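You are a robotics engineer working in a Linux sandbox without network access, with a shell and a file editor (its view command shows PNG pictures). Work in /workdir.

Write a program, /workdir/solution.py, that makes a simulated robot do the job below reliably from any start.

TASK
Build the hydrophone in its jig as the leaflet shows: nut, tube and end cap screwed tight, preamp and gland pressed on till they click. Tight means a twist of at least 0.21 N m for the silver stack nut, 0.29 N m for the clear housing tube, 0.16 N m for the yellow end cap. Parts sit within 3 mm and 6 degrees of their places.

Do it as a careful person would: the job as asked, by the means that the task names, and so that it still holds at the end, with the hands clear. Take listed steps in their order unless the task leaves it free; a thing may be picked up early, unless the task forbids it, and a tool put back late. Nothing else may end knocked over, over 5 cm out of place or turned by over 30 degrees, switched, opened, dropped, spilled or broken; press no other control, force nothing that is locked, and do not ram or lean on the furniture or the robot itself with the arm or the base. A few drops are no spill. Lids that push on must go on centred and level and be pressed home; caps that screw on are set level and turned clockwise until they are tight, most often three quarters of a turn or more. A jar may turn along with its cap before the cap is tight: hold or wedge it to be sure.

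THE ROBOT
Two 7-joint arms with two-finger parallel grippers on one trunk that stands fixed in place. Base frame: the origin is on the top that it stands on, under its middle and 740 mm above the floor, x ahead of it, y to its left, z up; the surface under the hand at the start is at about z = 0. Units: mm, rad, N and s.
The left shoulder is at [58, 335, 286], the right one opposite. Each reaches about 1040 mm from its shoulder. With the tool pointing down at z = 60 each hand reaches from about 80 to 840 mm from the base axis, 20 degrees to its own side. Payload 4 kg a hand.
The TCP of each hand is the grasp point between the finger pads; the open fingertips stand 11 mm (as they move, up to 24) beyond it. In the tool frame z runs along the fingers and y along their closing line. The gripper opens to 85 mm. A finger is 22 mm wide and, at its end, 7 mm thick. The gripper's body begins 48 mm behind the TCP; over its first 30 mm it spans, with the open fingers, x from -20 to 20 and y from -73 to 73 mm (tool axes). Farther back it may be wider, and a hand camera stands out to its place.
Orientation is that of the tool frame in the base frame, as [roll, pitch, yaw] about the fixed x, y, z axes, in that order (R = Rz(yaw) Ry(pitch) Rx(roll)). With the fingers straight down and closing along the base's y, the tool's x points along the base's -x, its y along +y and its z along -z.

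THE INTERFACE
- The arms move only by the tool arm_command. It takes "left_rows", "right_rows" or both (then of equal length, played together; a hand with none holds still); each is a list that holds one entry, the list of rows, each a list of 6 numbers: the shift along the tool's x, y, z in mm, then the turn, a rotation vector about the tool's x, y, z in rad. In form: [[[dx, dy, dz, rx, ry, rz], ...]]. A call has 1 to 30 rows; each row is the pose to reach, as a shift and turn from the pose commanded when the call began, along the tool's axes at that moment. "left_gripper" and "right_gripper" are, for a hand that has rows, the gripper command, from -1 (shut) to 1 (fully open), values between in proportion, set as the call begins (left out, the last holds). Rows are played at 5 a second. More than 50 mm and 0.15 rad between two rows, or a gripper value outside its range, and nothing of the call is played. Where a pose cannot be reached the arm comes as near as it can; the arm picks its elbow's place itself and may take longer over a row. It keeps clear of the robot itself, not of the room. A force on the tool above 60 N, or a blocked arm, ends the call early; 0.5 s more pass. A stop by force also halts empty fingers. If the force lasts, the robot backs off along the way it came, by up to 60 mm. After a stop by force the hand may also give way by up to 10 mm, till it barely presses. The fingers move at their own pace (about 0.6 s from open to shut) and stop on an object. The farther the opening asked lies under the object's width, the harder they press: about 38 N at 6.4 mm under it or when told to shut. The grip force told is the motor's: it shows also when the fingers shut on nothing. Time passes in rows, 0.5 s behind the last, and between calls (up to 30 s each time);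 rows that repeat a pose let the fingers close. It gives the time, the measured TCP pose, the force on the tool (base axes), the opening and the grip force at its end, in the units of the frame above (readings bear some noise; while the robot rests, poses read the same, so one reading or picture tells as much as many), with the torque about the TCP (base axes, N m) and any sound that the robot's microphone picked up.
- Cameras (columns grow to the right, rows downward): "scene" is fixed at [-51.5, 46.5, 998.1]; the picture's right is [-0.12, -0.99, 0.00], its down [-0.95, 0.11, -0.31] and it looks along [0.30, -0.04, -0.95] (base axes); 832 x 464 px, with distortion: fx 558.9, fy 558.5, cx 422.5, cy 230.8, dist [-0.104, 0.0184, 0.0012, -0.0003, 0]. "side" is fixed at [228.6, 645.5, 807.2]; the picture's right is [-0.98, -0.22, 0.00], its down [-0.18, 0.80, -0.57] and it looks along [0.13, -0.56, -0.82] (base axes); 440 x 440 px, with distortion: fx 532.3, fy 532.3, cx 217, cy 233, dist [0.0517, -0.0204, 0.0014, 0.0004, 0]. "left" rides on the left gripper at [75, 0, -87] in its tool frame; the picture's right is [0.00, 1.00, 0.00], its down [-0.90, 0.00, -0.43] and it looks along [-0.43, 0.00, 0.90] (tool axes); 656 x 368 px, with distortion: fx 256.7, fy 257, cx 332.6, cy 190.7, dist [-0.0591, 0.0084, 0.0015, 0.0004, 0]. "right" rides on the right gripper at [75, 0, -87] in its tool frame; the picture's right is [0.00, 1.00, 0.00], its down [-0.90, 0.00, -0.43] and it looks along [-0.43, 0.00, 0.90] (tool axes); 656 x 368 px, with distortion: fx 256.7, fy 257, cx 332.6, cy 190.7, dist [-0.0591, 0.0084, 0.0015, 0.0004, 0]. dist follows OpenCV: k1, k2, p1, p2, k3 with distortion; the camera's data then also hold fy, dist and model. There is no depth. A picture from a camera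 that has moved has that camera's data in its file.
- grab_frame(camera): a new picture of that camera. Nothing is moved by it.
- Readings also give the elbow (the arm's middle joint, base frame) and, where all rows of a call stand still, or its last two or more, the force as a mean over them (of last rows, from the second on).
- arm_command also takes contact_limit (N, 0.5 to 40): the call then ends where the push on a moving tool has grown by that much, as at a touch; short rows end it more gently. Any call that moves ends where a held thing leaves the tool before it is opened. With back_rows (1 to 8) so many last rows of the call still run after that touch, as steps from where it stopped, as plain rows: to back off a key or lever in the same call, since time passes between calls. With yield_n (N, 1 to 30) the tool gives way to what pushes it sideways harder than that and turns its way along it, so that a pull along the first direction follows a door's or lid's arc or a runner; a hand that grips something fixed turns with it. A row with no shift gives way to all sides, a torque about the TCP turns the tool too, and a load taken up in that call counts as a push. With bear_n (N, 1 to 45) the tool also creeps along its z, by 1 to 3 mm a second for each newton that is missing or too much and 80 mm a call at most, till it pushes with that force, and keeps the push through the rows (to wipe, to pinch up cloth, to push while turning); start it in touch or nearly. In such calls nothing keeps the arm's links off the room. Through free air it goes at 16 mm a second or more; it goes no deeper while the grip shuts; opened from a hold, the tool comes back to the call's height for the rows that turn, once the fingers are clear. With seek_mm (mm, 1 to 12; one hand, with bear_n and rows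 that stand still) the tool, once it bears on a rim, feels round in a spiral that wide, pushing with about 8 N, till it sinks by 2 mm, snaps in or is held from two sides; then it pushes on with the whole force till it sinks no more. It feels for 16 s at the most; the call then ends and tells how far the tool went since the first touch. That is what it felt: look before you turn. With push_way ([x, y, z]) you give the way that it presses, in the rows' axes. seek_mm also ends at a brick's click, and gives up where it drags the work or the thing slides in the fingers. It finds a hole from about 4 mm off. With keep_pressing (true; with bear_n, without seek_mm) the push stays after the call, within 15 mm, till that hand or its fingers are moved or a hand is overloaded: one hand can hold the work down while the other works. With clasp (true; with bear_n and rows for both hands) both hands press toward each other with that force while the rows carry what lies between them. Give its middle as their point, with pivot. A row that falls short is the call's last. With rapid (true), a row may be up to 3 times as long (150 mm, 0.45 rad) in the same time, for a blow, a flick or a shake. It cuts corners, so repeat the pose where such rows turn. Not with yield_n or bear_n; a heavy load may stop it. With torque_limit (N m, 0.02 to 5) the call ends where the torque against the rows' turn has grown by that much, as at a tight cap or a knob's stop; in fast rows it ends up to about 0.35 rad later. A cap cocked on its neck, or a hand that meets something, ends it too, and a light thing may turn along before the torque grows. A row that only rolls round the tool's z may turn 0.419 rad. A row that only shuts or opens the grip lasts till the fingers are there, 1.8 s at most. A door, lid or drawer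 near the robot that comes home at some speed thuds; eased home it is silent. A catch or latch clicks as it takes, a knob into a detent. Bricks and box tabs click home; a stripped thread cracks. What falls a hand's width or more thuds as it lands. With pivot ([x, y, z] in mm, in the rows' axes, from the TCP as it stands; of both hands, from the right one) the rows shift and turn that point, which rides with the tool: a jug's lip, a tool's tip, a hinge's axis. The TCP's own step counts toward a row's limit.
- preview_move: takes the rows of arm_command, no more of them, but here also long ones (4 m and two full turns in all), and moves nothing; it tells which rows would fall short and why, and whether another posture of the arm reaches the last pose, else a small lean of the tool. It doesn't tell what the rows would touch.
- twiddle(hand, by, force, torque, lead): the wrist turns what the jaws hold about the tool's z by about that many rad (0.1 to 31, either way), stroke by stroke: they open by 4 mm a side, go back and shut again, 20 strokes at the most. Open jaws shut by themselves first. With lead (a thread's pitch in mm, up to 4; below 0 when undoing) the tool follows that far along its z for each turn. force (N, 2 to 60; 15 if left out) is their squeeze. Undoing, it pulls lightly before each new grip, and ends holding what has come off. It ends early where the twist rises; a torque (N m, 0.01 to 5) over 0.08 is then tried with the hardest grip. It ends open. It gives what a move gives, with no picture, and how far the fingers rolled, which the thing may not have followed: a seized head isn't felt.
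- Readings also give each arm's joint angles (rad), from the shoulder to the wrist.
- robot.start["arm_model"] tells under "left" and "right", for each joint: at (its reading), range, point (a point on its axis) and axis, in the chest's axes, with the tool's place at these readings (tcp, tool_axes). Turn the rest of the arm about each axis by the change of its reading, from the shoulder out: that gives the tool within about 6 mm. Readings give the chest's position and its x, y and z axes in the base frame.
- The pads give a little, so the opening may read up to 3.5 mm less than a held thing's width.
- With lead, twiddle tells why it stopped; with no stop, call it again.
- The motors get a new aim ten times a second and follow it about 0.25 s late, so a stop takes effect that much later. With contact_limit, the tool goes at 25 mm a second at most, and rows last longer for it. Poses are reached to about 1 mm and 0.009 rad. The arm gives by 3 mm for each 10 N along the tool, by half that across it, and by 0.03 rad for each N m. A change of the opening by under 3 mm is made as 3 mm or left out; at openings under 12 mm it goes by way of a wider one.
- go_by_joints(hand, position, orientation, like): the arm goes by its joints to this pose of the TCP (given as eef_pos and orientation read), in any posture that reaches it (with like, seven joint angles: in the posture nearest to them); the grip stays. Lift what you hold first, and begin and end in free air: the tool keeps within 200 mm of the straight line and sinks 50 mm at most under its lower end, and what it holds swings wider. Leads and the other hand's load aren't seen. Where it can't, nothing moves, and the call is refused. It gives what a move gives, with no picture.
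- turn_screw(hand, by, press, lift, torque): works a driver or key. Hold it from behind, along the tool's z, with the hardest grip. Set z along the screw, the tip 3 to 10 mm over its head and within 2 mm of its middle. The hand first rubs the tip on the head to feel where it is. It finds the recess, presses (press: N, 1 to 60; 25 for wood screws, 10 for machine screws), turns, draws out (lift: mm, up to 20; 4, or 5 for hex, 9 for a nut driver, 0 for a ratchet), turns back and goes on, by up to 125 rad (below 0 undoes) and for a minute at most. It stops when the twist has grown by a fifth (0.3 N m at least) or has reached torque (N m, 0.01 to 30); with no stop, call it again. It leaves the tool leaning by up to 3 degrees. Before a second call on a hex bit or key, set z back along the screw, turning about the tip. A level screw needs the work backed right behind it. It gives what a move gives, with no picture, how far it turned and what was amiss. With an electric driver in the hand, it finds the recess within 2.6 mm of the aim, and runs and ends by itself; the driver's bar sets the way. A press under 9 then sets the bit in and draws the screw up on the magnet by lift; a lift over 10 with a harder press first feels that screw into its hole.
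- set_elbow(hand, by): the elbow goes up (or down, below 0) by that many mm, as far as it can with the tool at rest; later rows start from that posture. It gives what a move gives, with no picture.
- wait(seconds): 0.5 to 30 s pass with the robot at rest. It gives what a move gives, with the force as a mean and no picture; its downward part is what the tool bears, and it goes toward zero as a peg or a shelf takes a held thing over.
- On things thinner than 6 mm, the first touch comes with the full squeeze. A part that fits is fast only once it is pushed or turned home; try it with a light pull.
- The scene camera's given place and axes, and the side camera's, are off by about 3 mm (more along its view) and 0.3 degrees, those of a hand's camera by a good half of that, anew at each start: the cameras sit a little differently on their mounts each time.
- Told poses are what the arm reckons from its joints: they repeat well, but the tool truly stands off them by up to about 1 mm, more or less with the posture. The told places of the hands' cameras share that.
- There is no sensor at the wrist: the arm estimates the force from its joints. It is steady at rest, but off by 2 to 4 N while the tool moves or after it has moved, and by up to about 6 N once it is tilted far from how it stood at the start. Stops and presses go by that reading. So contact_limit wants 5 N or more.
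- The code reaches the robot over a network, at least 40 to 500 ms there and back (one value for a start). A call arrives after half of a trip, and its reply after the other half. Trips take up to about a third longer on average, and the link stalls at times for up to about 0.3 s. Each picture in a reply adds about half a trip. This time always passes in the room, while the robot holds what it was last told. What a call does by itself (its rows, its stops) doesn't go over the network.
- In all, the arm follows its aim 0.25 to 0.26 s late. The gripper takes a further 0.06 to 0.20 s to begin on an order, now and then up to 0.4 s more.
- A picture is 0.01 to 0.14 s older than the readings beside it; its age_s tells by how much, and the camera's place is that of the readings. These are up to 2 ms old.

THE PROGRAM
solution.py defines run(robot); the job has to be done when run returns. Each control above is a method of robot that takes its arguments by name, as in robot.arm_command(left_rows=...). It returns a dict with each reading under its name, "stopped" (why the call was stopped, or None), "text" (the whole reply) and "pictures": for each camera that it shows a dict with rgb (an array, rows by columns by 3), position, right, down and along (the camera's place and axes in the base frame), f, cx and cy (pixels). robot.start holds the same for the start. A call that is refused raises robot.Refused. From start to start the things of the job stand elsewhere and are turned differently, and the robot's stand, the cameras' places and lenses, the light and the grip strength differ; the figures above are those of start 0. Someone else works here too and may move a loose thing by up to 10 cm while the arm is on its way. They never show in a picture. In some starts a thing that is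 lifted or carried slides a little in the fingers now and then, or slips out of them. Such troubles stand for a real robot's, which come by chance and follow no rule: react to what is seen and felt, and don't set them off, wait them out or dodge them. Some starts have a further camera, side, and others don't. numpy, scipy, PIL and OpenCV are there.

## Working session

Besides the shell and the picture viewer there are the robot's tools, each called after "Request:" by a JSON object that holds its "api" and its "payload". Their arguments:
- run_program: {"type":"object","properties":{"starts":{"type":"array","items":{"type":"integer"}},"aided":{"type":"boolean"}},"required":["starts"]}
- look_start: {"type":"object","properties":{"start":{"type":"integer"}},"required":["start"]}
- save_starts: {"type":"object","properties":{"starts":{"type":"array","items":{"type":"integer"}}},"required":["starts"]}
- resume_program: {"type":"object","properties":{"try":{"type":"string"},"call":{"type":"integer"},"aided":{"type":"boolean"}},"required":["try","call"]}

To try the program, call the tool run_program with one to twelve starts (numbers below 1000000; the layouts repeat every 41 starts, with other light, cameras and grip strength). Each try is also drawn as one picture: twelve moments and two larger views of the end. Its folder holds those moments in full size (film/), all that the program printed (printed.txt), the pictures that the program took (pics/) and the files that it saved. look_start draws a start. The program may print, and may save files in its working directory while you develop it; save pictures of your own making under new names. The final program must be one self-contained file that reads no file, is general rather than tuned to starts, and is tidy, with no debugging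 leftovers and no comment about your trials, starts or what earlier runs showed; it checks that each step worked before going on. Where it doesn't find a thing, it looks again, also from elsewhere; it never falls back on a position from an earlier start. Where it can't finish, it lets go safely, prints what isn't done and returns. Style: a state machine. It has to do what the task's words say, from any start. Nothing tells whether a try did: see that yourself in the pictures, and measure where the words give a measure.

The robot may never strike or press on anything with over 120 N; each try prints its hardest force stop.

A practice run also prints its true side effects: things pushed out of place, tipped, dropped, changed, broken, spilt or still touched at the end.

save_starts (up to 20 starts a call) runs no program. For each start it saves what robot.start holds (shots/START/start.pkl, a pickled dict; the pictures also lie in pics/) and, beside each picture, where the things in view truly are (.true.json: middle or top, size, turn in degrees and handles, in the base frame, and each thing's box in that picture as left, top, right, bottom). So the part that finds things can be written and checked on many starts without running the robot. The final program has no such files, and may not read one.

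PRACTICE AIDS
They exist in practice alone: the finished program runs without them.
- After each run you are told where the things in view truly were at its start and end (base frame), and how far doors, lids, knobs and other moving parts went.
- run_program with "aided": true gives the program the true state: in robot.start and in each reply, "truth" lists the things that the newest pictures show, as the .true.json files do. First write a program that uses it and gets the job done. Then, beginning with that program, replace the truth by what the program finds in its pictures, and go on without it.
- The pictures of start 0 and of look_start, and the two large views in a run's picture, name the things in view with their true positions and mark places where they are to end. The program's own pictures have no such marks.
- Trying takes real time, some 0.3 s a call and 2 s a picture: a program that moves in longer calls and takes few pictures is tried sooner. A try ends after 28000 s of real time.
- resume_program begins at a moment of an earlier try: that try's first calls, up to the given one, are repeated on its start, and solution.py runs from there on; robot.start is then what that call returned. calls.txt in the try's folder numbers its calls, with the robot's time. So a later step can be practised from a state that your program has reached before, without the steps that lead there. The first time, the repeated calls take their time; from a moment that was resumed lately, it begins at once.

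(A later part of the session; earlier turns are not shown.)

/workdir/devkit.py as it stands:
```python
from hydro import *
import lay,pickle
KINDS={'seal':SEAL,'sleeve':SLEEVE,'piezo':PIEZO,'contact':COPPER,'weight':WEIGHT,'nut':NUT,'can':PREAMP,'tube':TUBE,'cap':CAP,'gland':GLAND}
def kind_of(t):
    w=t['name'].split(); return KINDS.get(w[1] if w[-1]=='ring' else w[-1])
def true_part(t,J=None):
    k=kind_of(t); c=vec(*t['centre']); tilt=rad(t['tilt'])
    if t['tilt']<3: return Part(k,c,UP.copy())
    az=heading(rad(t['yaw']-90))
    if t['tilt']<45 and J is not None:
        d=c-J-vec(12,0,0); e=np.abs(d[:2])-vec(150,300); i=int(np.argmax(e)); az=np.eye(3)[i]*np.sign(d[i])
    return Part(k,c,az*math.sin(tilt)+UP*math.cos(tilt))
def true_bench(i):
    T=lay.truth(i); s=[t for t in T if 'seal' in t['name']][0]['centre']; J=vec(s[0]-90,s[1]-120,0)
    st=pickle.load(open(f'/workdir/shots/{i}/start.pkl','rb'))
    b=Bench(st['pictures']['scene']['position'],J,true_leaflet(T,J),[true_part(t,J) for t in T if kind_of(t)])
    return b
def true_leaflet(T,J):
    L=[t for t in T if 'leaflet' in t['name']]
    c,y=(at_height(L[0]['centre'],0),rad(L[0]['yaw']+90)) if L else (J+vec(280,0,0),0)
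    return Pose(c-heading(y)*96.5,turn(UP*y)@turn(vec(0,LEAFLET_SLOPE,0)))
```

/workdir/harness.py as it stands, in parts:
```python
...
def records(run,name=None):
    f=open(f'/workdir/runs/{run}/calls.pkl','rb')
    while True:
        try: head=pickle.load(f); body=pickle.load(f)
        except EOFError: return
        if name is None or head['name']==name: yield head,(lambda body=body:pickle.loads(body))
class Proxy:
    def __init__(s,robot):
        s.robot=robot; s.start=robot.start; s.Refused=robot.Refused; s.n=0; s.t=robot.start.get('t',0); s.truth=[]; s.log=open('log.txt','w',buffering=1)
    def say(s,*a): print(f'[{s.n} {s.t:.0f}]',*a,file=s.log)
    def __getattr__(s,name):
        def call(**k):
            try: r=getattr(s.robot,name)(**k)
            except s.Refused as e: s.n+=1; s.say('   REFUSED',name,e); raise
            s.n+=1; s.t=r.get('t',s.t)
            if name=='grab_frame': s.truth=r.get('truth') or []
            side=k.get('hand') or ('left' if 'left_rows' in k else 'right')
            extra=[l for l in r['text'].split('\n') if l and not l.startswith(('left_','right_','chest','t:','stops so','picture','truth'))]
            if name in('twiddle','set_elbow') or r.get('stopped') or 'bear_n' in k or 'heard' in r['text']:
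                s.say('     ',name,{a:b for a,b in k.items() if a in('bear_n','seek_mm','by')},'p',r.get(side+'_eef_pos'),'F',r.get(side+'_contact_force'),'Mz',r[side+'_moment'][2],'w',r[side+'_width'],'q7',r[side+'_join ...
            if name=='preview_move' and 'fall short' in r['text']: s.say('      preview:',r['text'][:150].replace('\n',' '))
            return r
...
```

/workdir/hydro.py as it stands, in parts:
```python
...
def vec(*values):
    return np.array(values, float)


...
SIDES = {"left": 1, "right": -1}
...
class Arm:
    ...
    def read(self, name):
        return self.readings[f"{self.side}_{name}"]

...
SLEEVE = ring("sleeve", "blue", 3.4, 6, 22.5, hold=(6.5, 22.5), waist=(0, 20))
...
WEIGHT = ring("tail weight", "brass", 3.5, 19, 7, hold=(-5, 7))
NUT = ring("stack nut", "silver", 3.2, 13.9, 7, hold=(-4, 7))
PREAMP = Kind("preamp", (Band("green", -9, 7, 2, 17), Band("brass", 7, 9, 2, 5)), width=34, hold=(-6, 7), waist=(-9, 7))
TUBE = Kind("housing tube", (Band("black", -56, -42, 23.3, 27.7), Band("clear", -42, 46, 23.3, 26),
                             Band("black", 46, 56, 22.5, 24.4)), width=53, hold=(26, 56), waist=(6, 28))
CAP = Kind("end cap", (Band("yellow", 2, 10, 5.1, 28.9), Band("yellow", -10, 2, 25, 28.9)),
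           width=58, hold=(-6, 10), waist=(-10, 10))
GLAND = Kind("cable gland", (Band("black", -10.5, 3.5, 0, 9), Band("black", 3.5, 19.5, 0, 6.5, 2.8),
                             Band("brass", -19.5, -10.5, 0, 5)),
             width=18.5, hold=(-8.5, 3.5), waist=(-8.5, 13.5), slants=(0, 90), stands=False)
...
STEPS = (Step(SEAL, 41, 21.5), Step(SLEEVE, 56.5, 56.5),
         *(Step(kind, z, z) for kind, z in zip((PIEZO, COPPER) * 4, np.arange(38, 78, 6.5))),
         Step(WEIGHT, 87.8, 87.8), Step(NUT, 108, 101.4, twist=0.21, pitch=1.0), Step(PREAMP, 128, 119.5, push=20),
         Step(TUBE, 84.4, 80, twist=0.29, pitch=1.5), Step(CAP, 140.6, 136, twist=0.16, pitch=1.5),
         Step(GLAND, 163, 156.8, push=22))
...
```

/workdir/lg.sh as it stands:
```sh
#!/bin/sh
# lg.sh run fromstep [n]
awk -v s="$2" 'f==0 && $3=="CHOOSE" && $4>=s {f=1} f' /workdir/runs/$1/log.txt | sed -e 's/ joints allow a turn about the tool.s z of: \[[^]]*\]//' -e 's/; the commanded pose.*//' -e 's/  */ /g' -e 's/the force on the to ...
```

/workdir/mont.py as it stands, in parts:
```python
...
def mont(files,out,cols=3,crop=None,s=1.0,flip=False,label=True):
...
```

```bash
cd /workdir && for s in 42 44 48; do echo == $s; ./lg.sh 027_start$s 12 34 200; done
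```

```text
== 42
[405 846] CHOOSE 12 l cpu 63
[405 846] LOOK 12 l cpu 63
[411 852] take_stock housing tube [485.2 192. 33.1] ax [-0.98 -0.18 0.1 ] true [485.0, 192.0, 33.0] tilt 84 err [ 0.2 -0. 0.1] 0.49
[411 852] PICK 12 l cpu 65
[415 857] find_again shift [0.2 0.1 0. ] true [485.0, 192.0, 33.0] tilt 84 err [0.4 0.1 0.1] sc 0.52
[419 866] STAGE 12 l cpu 66
[422 871] find_held change [ 1.2 -0.1 -0.1] 0.1deg true [263.0, -300.0, 138.0] tilt 0 err [1.2 0.2 0.2] sc 0.28
[425 878] arm_command {} p [269.0, -297.1, 84.5] F [-1.7, -2.3, -0.1] Mz -0.09 w 52.0 q7 1.881 | left stopped in row 9 (left hand): touch
[427 881] CHOOSE 12 l cpu 67
[427 881] LOOK 12 l cpu 67
[433 887] take_stock end c 0.77; housing tube [ 263.6 -300.1 65. ] ax [0. 0. 1.] true [263.0, -300.0, 65.0] tilt 0 err [ 0.6 -0.1 -0. ] 0.29
[433 887] PICK 12 l cpu 70
[439 897] find_again shift [-0.1 0. 0. ] true [263.0, -300.0, 65.0] tilt 0 err [ 0.5 -0. -0. ] sc 0.49
[443 905] FIT 12 l cpu 70
[443 905] TROUBLE there is no way on with the housing tube
[443 905] RECOVER 12 l cpu 75
[444 911] STAGE 12 l cpu 75
[444 911] TROUBLE there is no way on with the housing tube
[444 911] RECOVER 12 l cpu 80
[445 916] STAGE 12 l cpu 80
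[445 916] TROUBLE there is no way on with the housing tube
[445 916] RECOVER 12 l cpu 85
[446 923] STAGE 12 l cpu 85
[446 923] TROUBLE there is no way on with the housing tube
[446 923] RECOVER 12 l cpu 90
[447 928] STAGE 12 l cpu 90
[447 928] TROUBLE there is no way on with the housing tube
[447 928] RECOVER 12 l cpu 94
[448 934] STAGE 12 l cpu 94
[448 934] TROUBLE there is no way on with the housing tube
[448 934] RECOVER 12 l cpu 99
== 44
[407 882] CHOOSE 12 r cpu 60
[407 882] LOOK 12 l cpu 60
[416 898] take_stock housing tube [363. 295.5 32. ] ax [ 0.47 0.88 -0.11] true [363.0, 295.0, 32.0] tilt 97 err [-0. 0.5 0. ] 0.45
[416 898] PICK 12 l cpu 62
[420 902] find_again shift [ 0.1 0.6 -0. ] true [363.0, 295.0, 32.0] tilt 97 err [0.1 1.1 0. ] sc 0.42
[424 913] STAGE 12 l cpu 62
[429 926] set_elbow {'by': 72.77707940686219} p [269.8, -297.3, 157.6] F [0.8, 1.7, -2.4] Mz 0.28 w 52.9 q7 2.014 | 
[430 926] find_held change [-0. 0.1 -1.4] 0.8deg true [265.0, -300.0, 136.0] tilt 1 err [1.3 0.8 2.1] sc 0.16
[433 934] arm_command {} p [268.4, -298.1, 86.7] F [-0.5, 1.9, 0.9] Mz 0.42 w 52.9 q7 2.096 | left stopped in row 8 (left hand): touch
[435 937] CHOOSE 12 l cpu 64
[435 937] LOOK 12 l cpu 64
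[441 942] take_stock housing tube [ 264.5 -300.1 65.5] ax [0. 0. 1.] true [264.0, -300.0, 65.0] tilt 0 err [ 0.5 -0.1 0.5] 0.28
[441 942] PICK 12 l cpu 66
[447 953] find_again shift [-0.1 0.1 0. ] true [264.0, -300.0, 65.0] tilt 0 err [ 0.4 -0. 0.5] sc 0.44
[451 962] FIT 12 l cpu 67
[451 962] TROUBLE there is no way on with the housing tube
[451 962] RECOVER 12 l cpu 73
[452 969] STAGE 12 l cpu 73
[452 969] TROUBLE there is no way on with the housing tube
[452 969] RECOVER 12 l cpu 78
[453 975] STAGE 12 l cpu 78
[453 975] TROUBLE there is no way on with the housing tube
[453 975] RECOVER 12 l cpu 83
[454 982] STAGE 12 l cpu 83
[454 982] TROUBLE there is no way on with the housing tube
[454 982] RECOVER 12 l cpu 89
[455 988] STAGE 12 l cpu 89
[455 988] TROUBLE there is no way on with the housing tube
[455 988] RECOVER 12 l cpu 94
[456 995] STAGE 12 l cpu 94
[456 995] TROUBLE there is no way on with the housing tube
[456 995] RECOVER 12 l cpu 100
== 48
[384 818] CHOOSE 12 l cpu 62
[384 818] LOOK 12 l cpu 62
[391 828] take_stock housing tube [436.9 339.9 34.5] ax [ 0.87 0.49 -0.06] true [437.0, 340.0, 36.0] tilt 92 err [-0.1 -0.1 -1.5] 0.54
[391 828] PICK 12 l cpu 64
[395 832] find_again shift [-0.3 -0.2 -0. ] true [437.0, 340.0, 36.0] tilt 92 err [-0.3 -0.3 -1.5] sc 0.28
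[399 840] STAGE 12 l cpu 64
[404 853] set_elbow {'by': 119.58459455688165} p [212.5, -315.7, 158.0] F [-3.3, 1.0, -3.1] Mz 0.79 w 51.5 q7 2.25 | 
[405 853] find_held change [-0.2 -0.2 -1.2] 2.3deg true [206.0, -319.0, 139.0] tilt 2 err [-0.1 -0.9 0. ] sc 0.45
[408 860] arm_command {} p [211.1, -316.2, 75.2] F [-5.0, 1.5, -0.4] Mz 1.07 w 51.5 q7 2.311 | left stopped in row 9 (left hand): touch
[410 863] CHOOSE 12 l cpu 65
[410 863] LOOK 12 l cpu 65
[418 875] take_stock housing tube [ 204.5 -320. 56.4] ax [0. 0. 1.] true [204.0, -320.0, 56.0] tilt 0 err [0.5 0. 0.4] 0.31
[418 875] PICK 12 l cpu 68
[424 888] find_again shift [-0.4 -0.5 0. ] true [204.0, -320.0, 56.0] tilt 0 err [ 0.1 -0.5 0.4] sc 0.46
[428 898] FIT 12 l cpu 69
[428 898] TROUBLE there is no way on with the housing tube
[428 898] RECOVER 12 l cpu 75
[429 904] STAGE 12 l cpu 75
[432 910] find_held change [ 0.1 -0.1 0.4] 0.3deg true [416.0, -50.0, 138.0] tilt 0 err [-0. -0.8 0.9] sc 0.26
[435 917] arm_command {} p [415.7, -50.6, 111.7] F [1.4, 1.8, 0.2] Mz 0.18 w 52.9 q7 1.436 | left stopped in row 9 (left hand): touch
[437 920] CHOOSE 12 l cpu 78
[437 920] LOOK 12 r cpu 78
[446 936] take_stock housing tube [417.4 -50.4 65.8] ax [0. 0. 1.] true [417.0, -50.0, 65.0] tilt 0 err [ 0.4 -0.4 0.8] 0.40
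[446 936] PICK 12 r cpu 81
[450 941] find_again shift [ 0.4 -0.5 -0. ] true [417.0, -50.0, 65.0] tilt 0 err [ 0.8 -0.9 0.8] sc 0.37
[454 949] FIT 12 r cpu 81
[457 952] find_held None
[457 952] TROUBLE the housing tube is not in the hand as it was taken
[457 952] RECOVER 12 r cpu 82
[458 954] STAGE 12 r cpu 82
[462 965] set_elbow {'by': 112.39945654336123} p [415.4, -50.4, 185.3] F [-0.7, 0.1, -1.5] Mz -0.01 w 52.9 q7 1.431 | 
[463 965] find_held change [-0.3 -0.2 0.1] 0.1deg true [415.0, -50.0, 138.0] tilt 0 err [ 0.6 -0.6 0.9] sc 0.35
[466 972] arm_command {} p [416.0, -50.0, 112.2] F [-0.3, -0.5, -1.3] Mz 0.19 w 52.9 q7 1.367 | right stopped in row 9 (right hand): touch
[468 974] CHOOSE 12 r cpu 82
```

```bash
cd /workdir && for s in 43 50; do echo == $s; ./lg.sh 027_start$s 12 44 200 | grep -v "take_stock $"; done; grep -n -i "housi" runs/027_start43/log.txt | head -5 | cut -c1-300
```

```text
== 43
[426 924] CHOOSE 12 l cpu 68
[426 924] LOOK 12 l cpu 68
[432 932] TROUBLE the housing tube is not where it was seen
[432 932] RECOVER 12 l cpu 68
[433 933] CHOOSE 12 l cpu 68
[433 933] SEARCH 12 l cpu 68
[437 941] take_stock end c 0.68; cable 0.13
[438 941] take_stock end c 0.68; cable 0.15
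[447 955] take_stock end c 0.74
[456 965] take_stock cable 0.36
[461 973] take_stock end c 0.73
[470 985] take_stock end c 0.67; cable 0.26
[473 990] take_stock end c 0.72; cable 0.46
[479 996] take_stock cable 0.26
[482 1001] take_stock end c 0.72; cable 0.28
[485 1006] take_stock end c 0.71; cable 0.18
[485 1006] TROUBLE the housing tube is nowhere to be seen
[485 1006] RECOVER 12 r cpu 91
[485 1006] CHOOSE 12 r cpu 91
[485 1006] SEARCH 12 r cpu 91
[488 1010] take_stock end c 0.68; cable 0.12
[489 1010] take_stock end c 0.68; cable 0.14
[498 1025] take_stock end c 0.76
[507 1036] take_stock cable 0.42
[512 1044] take_stock end c 0.72
[521 1055] take_stock end c 0.70; cable 0.28
[524 1060] take_stock end c 0.72; cable 0.49
[530 1066] take_stock cable 0.28
[533 1071] take_stock end c 0.73; cable 0.31
== 50
[440 951] CHOOSE 12 l cpu 79
[440 951] LOOK 12 l cpu 79
[443 957] set_elbow {'by': 53.10306225641864} p [459.6, 325.5, 98.0] F [-0.9, 2.4, 0.4] Mz 0.25 w 85.2 q7 1.808 | 
[447 960] take_stock housing tube [388.9 314.2 34.8] ax [-0.4 -0.91 0.13] true [389.0, 314.0, 35.0] tilt 83 err [-0.1 0.2 -0.2] 0.48
[447 960] PICK 12 l cpu 81
[451 965] find_again shift [ 0.3 -0.1 0. ] true [389.0, 314.0, 35.0] tilt 83 err [ 0.1 0. -0.2] sc 0.43
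[455 975] STAGE 12 l cpu 81
[457 977] arm_command {} p [377.5, 266.0, 209.5] F [1.1, 0.8, 1.3] Mz 0.17 w 5.6 q7 0.923 | left stopped in row 5 (left hand): the held thing left the tool
[457 977] TROUBLE stopped in row 5 (left hand): the held thing left the tool
[457 977] RECOVER 12 l cpu 81
[458 978] CHOOSE 12 l cpu 81
[458 978] SEARCH 12 l cpu 81
[462 986] take_stock end c 0.72
[463 986] take_stock end c 0.64
[475 1007] take_stock end c 0.71
[478 1013] take_stock end c 0.35
[488 1041] take_stock end c 0.72
[491 1045] take_stock end c 0.53
[497 1054] take_stock end c 0.72
[503 1064] take_stock end c 0.65
[506 1069] take_stock end c 0.70
[512 1080] TROUBLE the housing tube is nowhere to be seen
[512 1080] RECOVER 12 r cpu 112
[512 1080] CHOOSE 12 r cpu 112
[512 1080] SEARCH 12 r cpu 112
[515 1085] take_stock end c 0.71; housi 0.23
[515 1085] CHOOSE 12 r cpu 114
[515 1085] LOOK 12 l cpu 114
[521 1096] TROUBLE the housing tube is not where it was seen
[521 1096] RECOVER 12 l cpu 117
[521 1096] CHOOSE 12 l cpu 117
[521 1096] SEARCH 12 l cpu 117
[524 1101] take_stock end c 0.72
[525 1101] take_stock end c 0.63
4:[25 50]     take_stock conta 0.75; conta 0.70; conta 0.70; piezo 0.67; end c 0.66; piezo 0.64; tail  0.64; stack 0.61; piezo 0.57; piezo 0.52; seal  0.48; pream 0.35; housi 0.34; sleev 0.31
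5:[25 50]     take_stock end c 0.75; tail  0.65; seal  0.65; conta 0.54; conta 0.54; sleev 0.52; pream 0.51; piezo 0.51; piezo 0.49; piezo 0.48; piezo 0.48; conta 0.44; cable 0.34; housi 0.28
7:[47 100]     take_stock end c 0.74; tail  0.68; seal  0.67; sleev 0.59; conta 0.54; conta 0.53; pream 0.53; piezo 0.51; piezo 0.51; piezo 0.49; piezo 0.48; conta 0.44; cable 0.38; housi 0.29
161:[432 932] TROUBLE the housing tube is not where it was seen
182:[485 1006] TROUBLE the housing tube is nowhere to be seen
```

View /workdir/runs/027_start43/film.png

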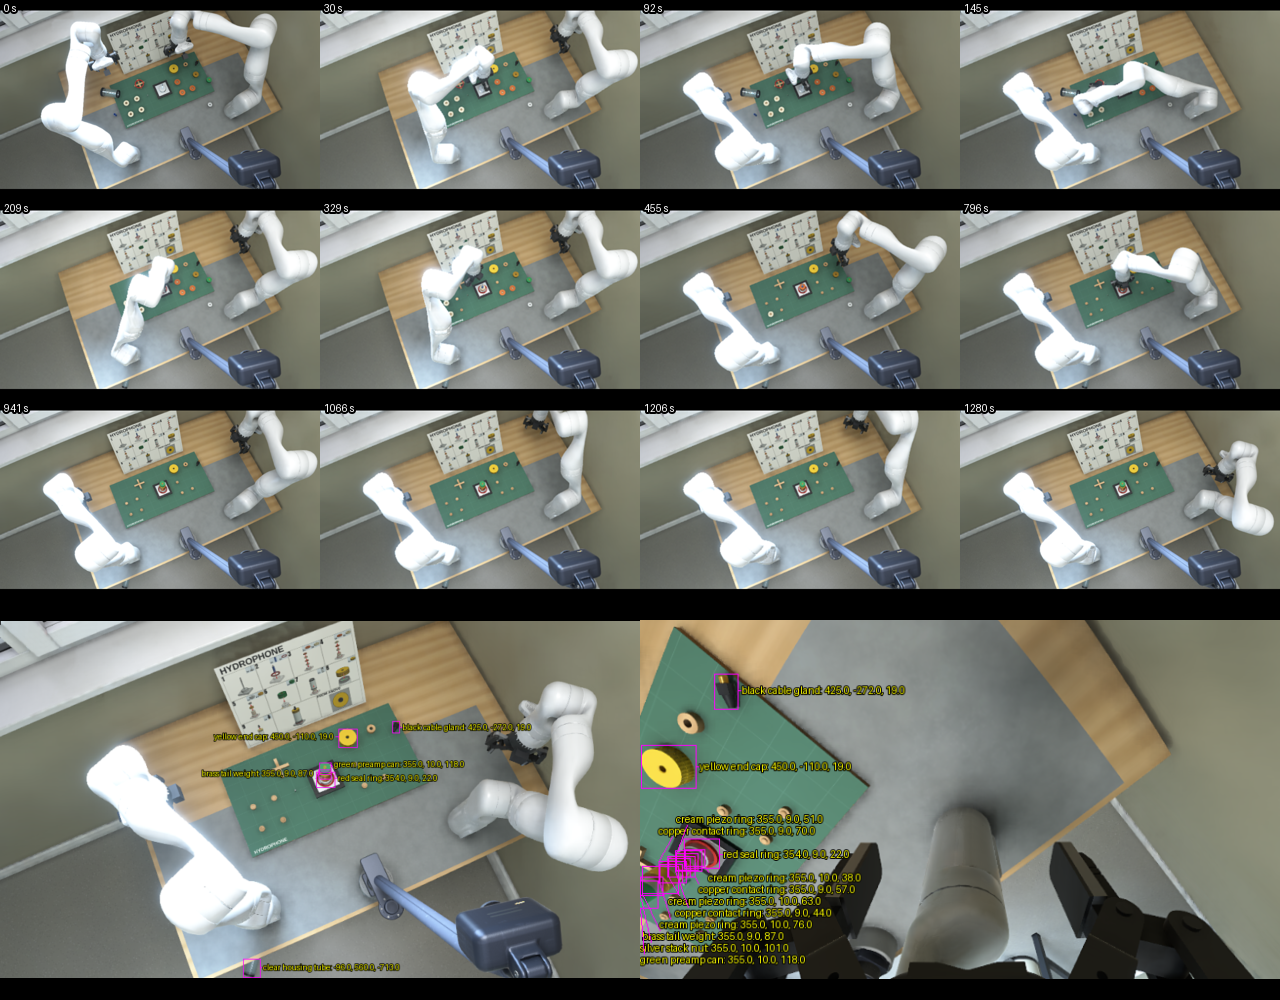

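```bash
cd /workdir && export OMP_NUM_THREADS=1 && cat > t/track.py <<'E'
from harness import *
import glob
for run in sorted(glob.glob('runs/'+os.environ.get('R','027')+'_*')):
    run=run[5:]; last={}; out=[]
    for head,_ in records(run):
        for t in head['truth']:
            k=kind_of(t)
            if k in (TUBE,GLAND,CAP,PREAMP,NUT,WEIGHT,SLEEVE) and [s.kind for s in STEPS].index(k)>head['done']:
                c=vec(*t['centre'])
                if k.name in last and np.linalg.norm(c-last[k.name][0])>2.5: out.append(f"{k.name[-6:]} n{last[k.name][1]}-{head['n']} d{head['done']} {last[k.name][0].astype(int)}->{c.astype(int)}")
                last[k.name]=(c,head['n'])
    print(run,'; '.join(out))
E
python - < t/track.py
```

```text
027_start42 
027_start43  gland n69-77 d0 [ 431 -266   19]->[ 425 -272   19]; g tube n97-105 d1 [456 318  35]->[ -96  560 -713]
027_start44  gland n56-63 d0 [ 424 -185   19]->[ 417 -180   19]; g tube n63-71 d0 [373 290  32]->[363 295  32]
027_start45 
027_start46 
027_start47 g tube n62-69 d0 [445  -6  36]->[441  -5  36];  gland n62-69 d0 [421  68  19]->[416  75  19]
027_start48 g tube n67-75 d0 [439 336  36]->[437 340  36];  gland n67-75 d0 [ 427 -203   19]->[ 418 -201   19]
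027_start49 g tube n68-76 d0 [367 240  32]->[372 240  32]
027_start50 
027_start51 g tube n63-71 d0 [505 256  36]->[501 263  35];  gland n63-71 d0 [429 -70  19]->[421 -67  19]
```

```bash
cd /workdir && ./lg.sh 027_start43 1 10 220; sed -n 88,108p runs/027_start43/calls.txt | tr '\n' ';'; ls runs/027_start43/pics | head -80 | tr '\n' ' '; ls runs/027_start43/film runs/027_start43
```

```text
[77 168] CHOOSE 1 r cpu 38
[77 168] LOOK 1 l cpu 38
[86 181] take_stock sleeve [317.6 338.7 22.5] ax [0. 0. 1.] true [319.0, 339.0, 23.0] tilt 0 err [-1.4 -0.3 -0.5] 0.66; piezo 0.56; piezo 0.52
[86 181] PICK 1 l cpu 39
[90 184] find_again shift [ 0.2 -0. -0. ] true [319.0, 339.0, 23.0] tilt 0 err [-1.1 -0.3 -0.5] sc 0.66
[94 192] FIT 1 l cpu 39
[97 196] find_held change [-0.3 -0. -0. ] 1.0deg true [354.0, 11.0, 157.0] tilt 0 err [-0.4 0.7 -0.2] sc 0.31
[97 196] find_rod [354.4 10.9 -0. ] change [-0.2 -0.2 -0. ]
[100 209] arm_command {} p [354.2, 10.5, 86.4] F [2.2, 0.0, 3.0] Mz -0.01 w 11.5 q7 -1.997 | left heard: thud, thud stopped in row 23 (left hand): touch
[102 212] CHECK 1 l cpu 39
88 183.8 s arm_command;89 183.9 s preview_move;90 184.0 s grab_frame;91 185.5 s arm_command;92 188.5 s arm_command;93 189.9 s arm_command;94 191.9 s arm_command;95 192.1 s preview_move;96 195.8 s arm_command;97 196.0 s grab_frame;98 197.1 s arm_command;99 203.7 s arm_command;100 209.0 s arm_command;101 210.4 s arm_command;102 212.0 s arm_command;103 212.2 s preview_move;104 214.2 s arm_command;105 214.3 s grab_frame;106 214.8 s preview_move;107 216.6 s arm_command;108 216.7 s grab_frame;000_left.json 000_left.png 000_right.json 000_right.png 000_scene.json 000_scene.png 000_side.json 000_side.png 005_scene.json 005_scene.png 006_scene.json 006_scene.png 007_scene.json 007_scene.png 010_left.json 010_left.png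 014_left.json 014_left.png 019_left.json 019_left.png 022_left.json 022_left.png 027_left.json 027_left.png 031_left.json 031_left.png 040_right.json 040_right.png 043_right.json 043_right.png 047_right.json 047_right.png 052_right.json 052_right.png 055_right.json 055_right.png 059_right.json 059_right.png 066_left.json 066_left.png 069_left.json 069_left.png 078_right.json 078_right.png 086_right.json 086_right.png 096_right.json 096_right.png 103_left.json 103_left.png 106_left.json 106_left.png 110_left.json 110_left.png 119_left.json 119_left.png 128_left.json 128_left.png 131_left.json 131_left.png 134_left.json 134_left.png 139_left.json 139_left.png 147_left.json 147_left.png 156_left.json 156_left.png 161_right.json 161_right.png 164_right.json 164_right.png 169_right.json 169_right.png 176_right.json 176_right.png 185_right.json 185_right.png 191_left.json 191_left.png runs/027_start43:
calls.pkl
calls.txt
film
film.png
log.txt
pics
printed.txt
solution.py
states.pkl

runs/027_start43/film:
00_0s.png
01_30s.png
02_92s.png
03_145s.png
04_209s.png
05_329s.png
06_455s.png
07_796s.png
08_941s.png
09_1066s.png
10_1206s.png
11_1280s.png
```

```bash
cd /workdir && export OMP_NUM_THREADS=1 && python - <<'E'
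from harness import *; from mont import mont
p='runs/027_start43/pics/'
mont([p+n for n in ('103_left.png','106_left.png','110_left.png','119_left.png')],'v/a.png',2)
for head,_ in records('027_start43'):
    if head['n']<110:
        print(head['n'],head['name'],[(t['centre'],t['tilt'],t['yaw']) for t in head['truth'] if kind_of(t) is TUBE])
E
```

```text
25 take_stock [([456.0, 318.0, 35.0], 83, 57.0)]
25 take_stock [([456.0, 318.0, 35.0], 83, 57.0)]
47 take_stock [([456.0, 318.0, 35.0], 83, 57.0)]
55 take_stock [([456.0, 318.0, 35.0], 83, 57.0)]
62 find_again [([456.0, 318.0, 35.0], 83, 57.0)]
69 find_held [([456.0, 318.0, 35.0], 83, 57.0)]
69 find_rod [([456.0, 318.0, 35.0], 83, 57.0)]
77 find_on_work [([456.0, 318.0, 35.0], 83, 57.0)]
86 take_stock [([456.0, 318.0, 35.0], 83, 57.0)]
90 find_again [([456.0, 318.0, 35.0], 83, 57.0)]
97 find_held [([456.0, 318.0, 35.0], 83, 57.0)]
97 find_rod [([456.0, 318.0, 35.0], 83, 57.0)]
105 find_on_work [([-96.0, 560.0, -713.0], 91, 52.0)]
```

View /workdir/v/a.png

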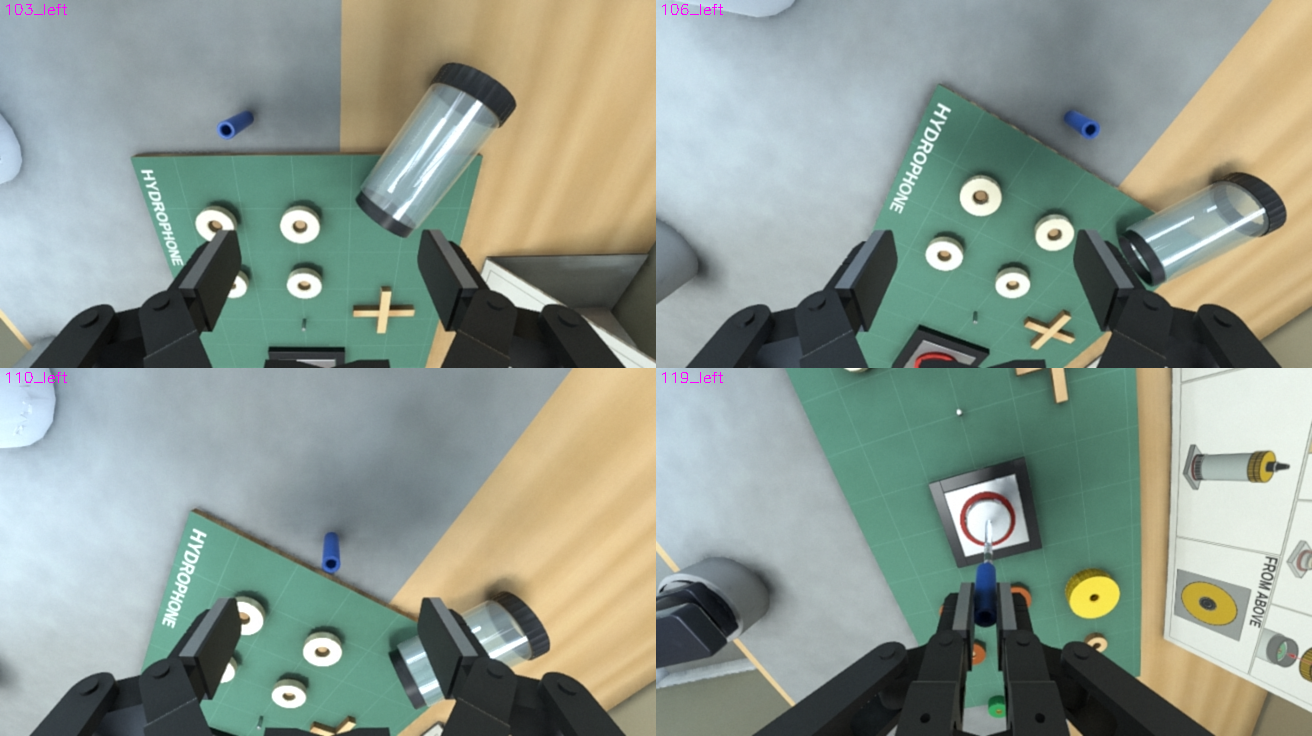

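```bash
cd /workdir && python - <<'E'
s=open('harness.py').read()
s=s.replace("""            side=k.get('hand')""","""            for t in r.get('truth') or []:
                if kind_of(t) in (TUBE,GLAND):
                    c=vec(*t['centre']); old=s.where.get(t['name'])
                    hands=[vec(*r.get(a+'_eef_pos',[0,0,0])) for a in SIDES]
                    if old is None or np.linalg.norm(c-old)>1.5:
                        s.where[t['name']]=c
                        if old is not None and min(np.linalg.norm(c-h) for h in hands)>60: s.say('   MOVED',t['name'],old,c,t['tilt'],t['yaw'],'hands',*[h.round() for h in hands])
            side=k.get('hand')""")
s=s.replace("s.truth=[]; s.log","s.truth=[]; s.where={}; s.log")
open('harness.py','w').write(s)
E
cat > solution.py <<'E'
import sys,time; sys.path.insert(0,'/workdir')
from harness import *
def run(robot):
    def tube(r): return [(t['centre'],t['tilt'],t['yaw']) for t in r['truth'] if kind_of(t) is TUBE]
    r=robot.grab_frame(camera='scene'); print(r['t'],tube(r),r['left_eef_pos'])
    for i in range(8):
        r=robot.wait(seconds=2); r=robot.grab_frame(camera='scene'); print(r['t'],tube(r))
E
export OMP_NUM_THREADS=1; R=026 python - < t/track.py
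```

```text
026_start42 
026_start43  gland n72-80 d0 [ 431 -266   19]->[ 425 -272   19]; g tube n101-109 d1 [456 318  35]->[459 316  34]
026_start44  gland n61-68 d0 [ 424 -185   19]->[ 417 -180   19]
```

Request:
{"api": "resume_program", "payload": {"try": "027_start43", "call": 97, "aided": true}}

```text
start 43: the program crashed; ended at 196 s after 1 calls; force stops 0; side effects: hy sleeve is still touched; picture: runs/028_start43/film.png
truly, at the start (base frame, mm): red seal ring middle [445.0, 130.0, 20.0], turned -88.0 degrees; blue insulating sleeve middle [319.0, 339.0, 23.0], turned -160.0 degrees; cream piezo ring middle [360.0, 180.0, 21.0], turned -94.0 degrees; copper contact ring middle [285.0, -95.0, 20.0], turned -85.0 degrees; cream piezo ring middle [360.0, 250.0, 21.0], turned -89.0 degrees; copper contact ring middle [285.0, -165.0, 20.0], turned -89.0 degrees; cream piezo ring middle [285.0, 180.0, 21.0], turned -89.0 degrees; copper contact ring middle [360.0, -95.0, 20.0], turned -90.0 degrees; cream piezo ring middle [285.0, 250.0, 21.0], turned -94.0 degrees; brass tail weight middle [360.0, -225.0, 16.0], turned 31.0 degrees; silver stack nut middle [147.0, -221.0, 7.0], turned -43.0 degrees; green preamp can middle [293.0, -287.0, 18.0], turned -76.0 degrees; clear housing tube middle [456.0, 318.0, 35.0], turned 57.0 degrees; yellow end cap middle [450.0, -110.0, 19.0], turned -85.0 degrees; black cable gland middle [431.0, -266.0, 19.0], turned 137.0 degrees; hydrophone leaflet middle [646.0, -14.0, 133.0], turned -90.0 degrees
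truly, at the end (base frame, mm): red seal ring middle [354.0, 9.0, 22.0], turned -89.0 degrees; blue insulating sleeve middle [354.0, 11.0, 157.0], turned 154.0 degrees; cream piezo ring middle [360.0, 180.0, 21.0], turned -94.0 degrees; copper contact ring middle [285.0, -95.0, 20.0], turned -85.0 degrees; cream piezo ring middle [360.0, 250.0, 21.0], turned -89.0 degrees; copper contact ring middle [285.0, -165.0, 20.0], turned -89.0 degrees; cream piezo ring middle [285.0, 180.0, 21.0], turned -89.0 degrees; copper contact ring middle [360.0, -95.0, 20.0], turned -90.0 degrees; cream piezo ring middle [285.0, 250.0, 21.0], turned -94.0 degrees; brass tail weight middle [360.0, -225.0, 16.0], turned 31.0 degrees; silver stack nut middle [147.0, -221.0, 7.0], turned -43.0 degrees; green preamp can middle [293.0, -287.0, 18.0], turned -76.0 degrees; clear housing tube middle [456.0, 318.0, 35.0], turned 57.0 degrees; yellow end cap middle [450.0, -110.0, 19.0], turned -85.0 degrees; black cable gland middle [425.0, -272.0, 19.0], turned -136.0 degrees; hydrophone foot middle [355.0, 10.0, 66.0], turned -90.0 degrees
Traceback (most recent call last):
  File "solution.py", line 5, in run
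    r=robot.grab_frame(camera='scene'); print(r['t'],tube(r),r['left_eef_pos'])
                                              ~^^^^^
KeyError: 't'
```

```bash
cd /workdir && cat > solution.py <<'E'
import sys,time; sys.path.insert(0,'/workdir')
from harness import *
def run(robot):
    def tube(r): return [(t['centre'],t['tilt'],t['yaw']) for t in r['truth'] if kind_of(t) is TUBE]
    r=robot.grab_frame(camera='scene'); print(tube(r))
    for i in range(10):
        r=robot.wait(seconds=2 if i<7 else 10); print(r['t'],tube(r))
E
```

```text
(no output)
```

Request:
{"api": "resume_program", "payload": {"try": "027_start43", "call": 97, "aided": true}}

```text
start 43: the program ran to its end; ended at 246 s after 11 calls; force stops 0; side effects: hy sleeve is still touched; picture: runs/029_start43/film.png
truly, at the start (base frame, mm): red seal ring middle [445.0, 130.0, 20.0], turned -88.0 degrees; blue insulating sleeve middle [319.0, 339.0, 23.0], turned -160.0 degrees; cream piezo ring middle [360.0, 180.0, 21.0], turned -94.0 degrees; copper contact ring middle [285.0, -95.0, 20.0], turned -85.0 degrees; cream piezo ring middle [360.0, 250.0, 21.0], turned -89.0 degrees; copper contact ring middle [285.0, -165.0, 20.0], turned -89.0 degrees; cream piezo ring middle [285.0, 180.0, 21.0], turned -89.0 degrees; copper contact ring middle [360.0, -95.0, 20.0], turned -90.0 degrees; cream piezo ring middle [285.0, 250.0, 21.0], turned -94.0 degrees; brass tail weight middle [360.0, -225.0, 16.0], turned 31.0 degrees; silver stack nut middle [147.0, -221.0, 7.0], turned -43.0 degrees; green preamp can middle [293.0, -287.0, 18.0], turned -76.0 degrees; clear housing tube middle [456.0, 318.0, 35.0], turned 57.0 degrees; yellow end cap middle [450.0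, -110.0, 19.0], turned -85.0 degrees; black cable gland middle [431.0, -266.0, 19.0], turned 137.0 degrees; hydrophone leaflet middle [646.0, -14.0, 133.0], turned -90.0 degrees
truly, at the end (base frame, mm): red seal ring middle [354.0, 9.0, 22.0], turned -89.0 degrees; blue insulating sleeve middle [354.0, 11.0, 157.0], turned 153.0 degrees; cream piezo ring middle [360.0, 180.0, 21.0], turned -94.0 degrees; copper contact ring middle [285.0, -95.0, 20.0], turned -85.0 degrees; cream piezo ring middle [360.0, 250.0, 21.0], turned -89.0 degrees; copper contact ring middle [285.0, -165.0, 20.0], turned -89.0 degrees; cream piezo ring middle [285.0, 180.0, 21.0], turned -89.0 degrees; copper contact ring middle [360.0, -95.0, 20.0], turned -90.0 degrees; cream piezo ring middle [285.0, 250.0, 21.0], turned -94.0 degrees; brass tail weight middle [360.0, -225.0, 16.0], turned 31.0 degrees; silver stack nut middle [147.0, -221.0, 7.0], turned -43.0 degrees; green preamp can middle [293.0, -287.0, 18.0], turned -76.0 degrees; clear housing tube middle [456.0, 318.0, 35.0], turned 57.0 degrees; yellow end cap middle [450.0, -110.0, 19.0], turned -85.0 degrees; black cable gland middle [425.0, -272.0, 19.0], turned -136.0 degrees; hydrophone foot middle [355.0, 10.0, 66.0], turned -90.0 degrees
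[([456.0, 318.0, 35.0], 83, 57.0)]
198.8 [([456.0, 318.0, 35.0], 83, 57.0)]
201.4 [([456.0, 318.0, 35.0], 83, 57.0)]
204.0 [([456.0, 318.0, 35.0], 83, 57.0)]
206.7 [([456.0, 318.0, 35.0], 83, 57.0)]
209.3 [([456.0, 318.0, 35.0], 83, 57.0)]
211.9 [([456.0, 318.0, 35.0], 83, 57.0)]
214.5 [([456.0, 318.0, 35.0], 83, 57.0)]
225.1 [([456.0, 318.0, 35.0], 83, 57.0)]
235.7 [([456.0, 318.0, 35.0], 83, 57.0)]
246.3 [([456.0, 318.0, 35.0], 83, 57.0)]
```

```bash
cd /workdir && cat > solution.py <<'E'
import sys,time; sys.path.insert(0,'/workdir')
from harness import *
def run(robot):
    def tube(r): return [(t['centre'],t['tilt'],t['yaw']) for t in r['truth'] if kind_of(t) in (TUBE,SLEEVE)]
    r=robot.grab_frame(camera='scene')
    for dz in (6,6,6,20,20,20,10,6,3,3,2):
        r=robot.arm_command(left_rows=[[[0,0,dz*i/5,0,0,0] for i in range(1,6)]],contact_limit=6); st=r['stopped']
        r=robot.wait(seconds=4); print(r['t'],r['left_contact_force'][2],tube(r),bool(st))
E
```

```text
(no output)
```

Request:
{"api": "resume_program", "payload": {"try": "027_start43", "call": 98, "aided": true}}

```text
start 43: the program ran to its end; ended at 266 s after 23 calls; force stops 0; side effects: hy tube on the floor; hy sleeve is still touched; picture: runs/030_start43/film.png
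truly, at the start (base frame, mm): red seal ring middle [445.0, 130.0, 20.0], turned -88.0 degrees; blue insulating sleeve middle [319.0, 339.0, 23.0], turned -160.0 degrees; cream piezo ring middle [360.0, 180.0, 21.0], turned -94.0 degrees; copper contact ring middle [285.0, -95.0, 20.0], turned -85.0 degrees; cream piezo ring middle [360.0, 250.0, 21.0], turned -89.0 degrees; copper contact ring middle [285.0, -165.0, 20.0], turned -89.0 degrees; cream piezo ring middle [285.0, 180.0, 21.0], turned -89.0 degrees; copper contact ring middle [360.0, -95.0, 20.0], turned -90.0 degrees; cream piezo ring middle [285.0, 250.0, 21.0], turned -94.0 degrees; brass tail weight middle [360.0, -225.0, 16.0], turned 31.0 degrees; silver stack nut middle [147.0, -221.0, 7.0], turned -43.0 degrees; green preamp can middle [293.0, -287.0, 18.0], turned -76.0 degrees; clear housing tube middle [456.0, 318.0, 35.0], turned 57.0 degrees; yellow end cap middle [450.0, -110.0, 19.0], turned -85.0 degrees; black cable gland middle [431.0, -266.0, 19.0], turned 137.0 degrees; hydrophone leaflet middle [646.0, -14.0, 133.0], turned -90.0 degrees
truly, at the end (base frame, mm): red seal ring middle [354.0, 10.0, 22.0], turned -89.0 degrees; blue insulating sleeve middle [355.0, 12.0, 57.0], turned 151.0 degrees; cream piezo ring middle [360.0, 180.0, 21.0], turned -94.0 degrees; copper contact ring middle [285.0, -95.0, 20.0], turned -85.0 degrees; cream piezo ring middle [360.0, 250.0, 21.0], turned -89.0 degrees; copper contact ring middle [285.0, -165.0, 20.0], turned -89.0 degrees; cream piezo ring middle [285.0, 180.0, 21.0], turned -89.0 degrees; copper contact ring middle [360.0, -95.0, 20.0], turned -90.0 degrees; cream piezo ring middle [285.0, 250.0, 21.0], turned -94.0 degrees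; brass tail weight middle [360.0, -225.0, 16.0], turned 31.0 degrees; silver stack nut middle [147.0, -221.0, 7.0], turned -43.0 degrees; green preamp can middle [293.0, -287.0, 18.0], turned -76.0 degrees; clear housing tube middle [-155.0, 444.0, -713.0], turned -177.0 degrees; yellow end cap middle [450.0, -109.0, 19.0], turned -85.0 degrees; black cable gland middle [425.0, -271.0, 19.0], turned -136.0 degrees; hydrophone foot middle [355.0, 11.0, 66.0], turned -90.0 degrees
203.5 1.4 [([354.0, 11.0, 151.0], 1, 154.0), ([456.0, 318.0, 35.0], 83, 57.0)] False
209.7 1.9 [([354.0, 11.0, 145.0], 1, 154.0), ([456.0, 318.0, 35.0], 83, 57.0)] False
215.9 2.7 [([354.0, 10.0, 139.0], 1, 154.0), ([-59.0, 533.0, 27.0], 91, 167.0)] False
222.1 1.2 [([354.0, 11.0, 120.0], 1, 153.0), ([-155.0, 444.0, -713.0], 91, -177.0)] False
228.3 0.9 [([354.0, 11.0, 99.0], 0, 152.0), ([-155.0, 444.0, -713.0], 91, -177.0)] False
234.6 0.8 [([354.0, 11.0, 79.0], 0, 152.0), ([-155.0, 444.0, -713.0], 91, -177.0)] False
240.8 1.3 [([354.0, 11.0, 69.0], 0, 152.0), ([-155.0, 444.0, -713.0], 91, -177.0)] False
247.0 2.4 [([354.0, 11.0, 63.0], 0, 151.0), ([-155.0, 444.0, -713.0], 91, -177.0)] False
253.2 2.5 [([354.0, 11.0, 60.0], 0, 151.0), ([-155.0, 444.0, -713.0], 91, -177.0)] False
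259.4 1.3 [([354.0, 12.0, 57.0], 0, 151.0), ([-155.0, 444.0, -713.0], 91, -177.0)] False
265.7 3.4 [([355.0, 12.0, 57.0], 0, 151.0), ([-155.0, 444.0, -713.0], 91, -177.0)] False
```

```bash
cd /workdir
./lg.sh 027_start46 0 26 210; echo ...; ./lg.sh 027_start46 7 24 210;  echo == 45; ./lg.sh 027_start45 0 200 210 | grep -A14 "TROUBLE stopped" | head -50
```

```text
[45 98] CHOOSE 0 r cpu 34
[45 98] LOOK 0 l cpu 35
[53 121] take_stock seal ring [444.5 79.9 19.6] ax [0. 0. 1.] true [445.0, 80.0, 20.0] tilt 0 err [-0.5 -0.1 -0.4] 0.66; piezo 0.62
[53 121] PICK 0 l cpu 36
[57 125] find_again shift [ 0.6 0.4 -0. ] true [445.0, 80.0, 20.0] tilt 0 err [ 0.1 0.3 -0.4] sc 0.56
[61 134] arm_command {} p [430.7, 103.2, 109.5] F [-0.9, 1.5, -0.8] Mz 0.19 w 0.0 q7 -0.836 | left stopped in row 6 (left hand): the held thing left the tool
[61 134] TROUBLE stopped in row 6 (left hand): the held thing left the tool
[61 134] RECOVER 0 l cpu 37
[62 135] CHOOSE 0 l cpu 37
[62 135] SEARCH 0 l cpu 37
[65 138] take_stock conta 0.71; piezo 0.70; conta 0.69; tail 0.69; piezo 0.68; end c 0.68; piezo 0.68; conta 0.67; piezo 0.64; seal 0.59; stack 0.58; pream 0.49; sleev 0.39; cable 0.25
[65 138] CHOOSE 0 l cpu 40
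[65 138] LOOK 0 l cpu 40
[71 150] take_stock piezo 0.45; seal ring [435.4 101.2 19.5] ax [0. 0. 1.] true [435.0, 100.0, 17.0] tilt 11 err [0.4 1.2 2.5] 0.36
[71 150] PICK 0 l cpu 42
[75 154] find_again shift [-1.7 2.4 -0. ] true [435.0, 100.0, 17.0] tilt 11 err [-1.4 3.7 2.5] sc 0.33
[79 163] FIT 0 l cpu 42
[82 165] find_held change [-0.6 -0.3 4.5] 11.1deg true [354.0, -42.0, 135.0] tilt 12 err [ 0.6 -1.2 -0.3] sc 0.38
[82 165] TROUBLE the seal ring has swung in the fingers
[82 165] RECOVER 0 l cpu 42
[84 167] STAGE 0 l cpu 42
[87 171] find_held change [-0.2 -0.1 -0.1] 0.4deg true [165.0, -30.0, 87.0] tilt 1 err [-1. -0.8 -1. ] sc 0.41
[90 178] arm_command {} p [156.6, -6.7, 26.8] F [-2.4, 1.2, 3.1] Mz 0.17 w 4.8 q7 -1.417 | left stopped in row 7 (left hand): touch
[92 180] CHOOSE 0 l cpu 43
[92 180] LOOK 0 l cpu 43
[100 191] take_stock seal ring [165.6 -29.5 2.3] ax [0. 0. 1.] true [166.0, -30.0, 3.0] tilt 0 err [-0.4 0.5 -0.7] 0.83
...
[320 545] CHOOSE 7 l cpu 391
[320 545] LOOK 7 r cpu 477
[328 584] take_stock cable 0.34; contact ring [ 367.9 -136.4 26.9] ax [ 0.7 0.72 -0.01] true [368.0, -137.0, 27.0] tilt 90 err [-0.1 0.6 -0.1] 0.30
[328 584] PICK 7 r cpu 479
[328 584] TROUBLE no hand gets at the contact ring
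[328 584] RECOVER 7 r cpu 578
[328 584] CHOOSE 7 r cpu 578
[328 584] LOOK 7 r cpu 679
[334 623] take_stock tail 0.70; contact ring [ 367.6 -136.6 27.4] ax [ 0.69 0.72 -0.02] true [368.0, -137.0, 27.0] tilt 90 err [-0.4 0.4 0.4] 0.29; cable 0.28
[334 623] PICK 7 r cpu 682
[334 623] TROUBLE no hand gets at the contact ring
[334 623] RECOVER 7 r cpu 756
[334 623] CHOOSE 7 r cpu 756
[334 623] LOOK 7 r cpu 822
[340 657] take_stock cable 0.34; contact ring [ 367.4 -136.2 28. ] ax [ 0.7 0.72 -0.01] true [368.0, -137.0, 27.0] tilt 90 err [-0.6 0.8 1. ] 0.28
[340 657] PICK 7 r cpu 824
[340 657] TROUBLE no hand gets at the contact ring
[340 657] RECOVER 7 r cpu 905
[340 657] CHOOSE 7 r cpu 905
[340 657] LOOK 7 r cpu 989
[346 696] take_stock tail 0.70; contact ring [ 367.7 -136.8 27.6] ax [ 0.7 0.71 -0.02] true [368.0, -137.0, 27.0] tilt 90 err [-0.3 0.2 0.6] 0.29; cable 0.27
[346 696] PICK 7 r cpu 992
[346 696] TROUBLE no hand gets at the contact ring
[346 696] RECOVER 7 r cpu 1071
== 45
[121 243] TROUBLE stopped in row 6 (left hand): the held thing left the tool
[121 243] RECOVER 2 l cpu 41
[122 244] CHOOSE 2 l cpu 41
[122 244] LOOK 2 l cpu 41
[129 257] take_stock piezo 0.51; piezo 0.50; piezo 0.49; piezo ring [284.7 180.6 21. ] ax [0. 0. 1.] true [285.0, 180.0, 21.0] tilt 0 err [-0.3 0.6 0. ] 0.42
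[129 257] PICK 2 l cpu 43
[133 262] find_again shift [-0. -0.2 0. ] true [285.0, 180.0, 21.0] tilt 0 err [-0.3 0.4 0. ] sc 0.66
[137 271] FIT 2 l cpu 43
[140 275] find_held change [-0.4 0.3 -0.7] 1.4deg true [355.0, 11.0, 139.0] tilt 1 err [-0.4 -0. 0.3] sc 0.53
[140 275] find_rod [354.6 11. -0. ] change [-0.1 0.2 -0. ]
[145 289] CHECK 2 l cpu 44
[148 290] find_on_work piezo ring [354.7 10.9 37.8] ax [-0.01 -0. 1. ] true [355.0, 10.0, 38.0] tilt 0 err [-0.3 0.9 -0.2] sc 0.34
[148 290] CHOOSE 3 l cpu 44
[148 290] LOOK 3 r cpu 44
[157 307] take_stock end c 0.76; conta 0.66; conta 0.62; contact ring [359.7 -94.3 19.1] ax [0. 0. 1.] true [360.0, -95.0, 20.0] tilt 0 err [-0.3 0.7 -0.9] 0.48; cable 0.31
--
[301 533] TROUBLE stopped in row 5 (right hand): the held thing left the tool
[301 533] RECOVER 7 r cpu 59
[303 535] CHOOSE 7 r cpu 59
[303 535] SEARCH 7 r cpu 59
[306 538] take_stock end c 0.73; tail 0.72; stack 0.69; conta 0.56; housi 0.45; piezo 0.44; pream 0.22; cable 0.20
[306 538] CHOOSE 7 r cpu 63
[306 538] LOOK 7 r cpu 63
[312 550] take_stock contact ring [ 284.5 -166.3 19.1] ax [0. 0. 1.] true [285.0, -166.0, 20.0] tilt 0 err [-0.5 -0.3 -0.9] 0.62
[312 550] PICK 7 r cpu 64
[316 553] find_again shift [ 0. 0.4 -0. ] true [285.0, -166.0, 20.0] tilt 0 err [-0.5 0.1 -0.9] sc 0.70
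[320 563] FIT 7 r cpu 64
[323 566] find_held change [-0. -0. 0.5] 0.1deg true [354.0, 10.0, 138.0] tilt 0 err [-0. 1.1 -1.1] sc 0.51
[323 566] find_rod [354.9 10.8 -0. ] change [ 0.1 0.3 -0. ]
[326 577] arm_command {} p [355.2, 10.8, 89.8] F [1.4, 0.0, 1.2] Mz 0.05 w 36.8 q7 -2.018 | right stopped in row 8 (right hand): touch
[328 580] CHECK 7 r cpu 64
```

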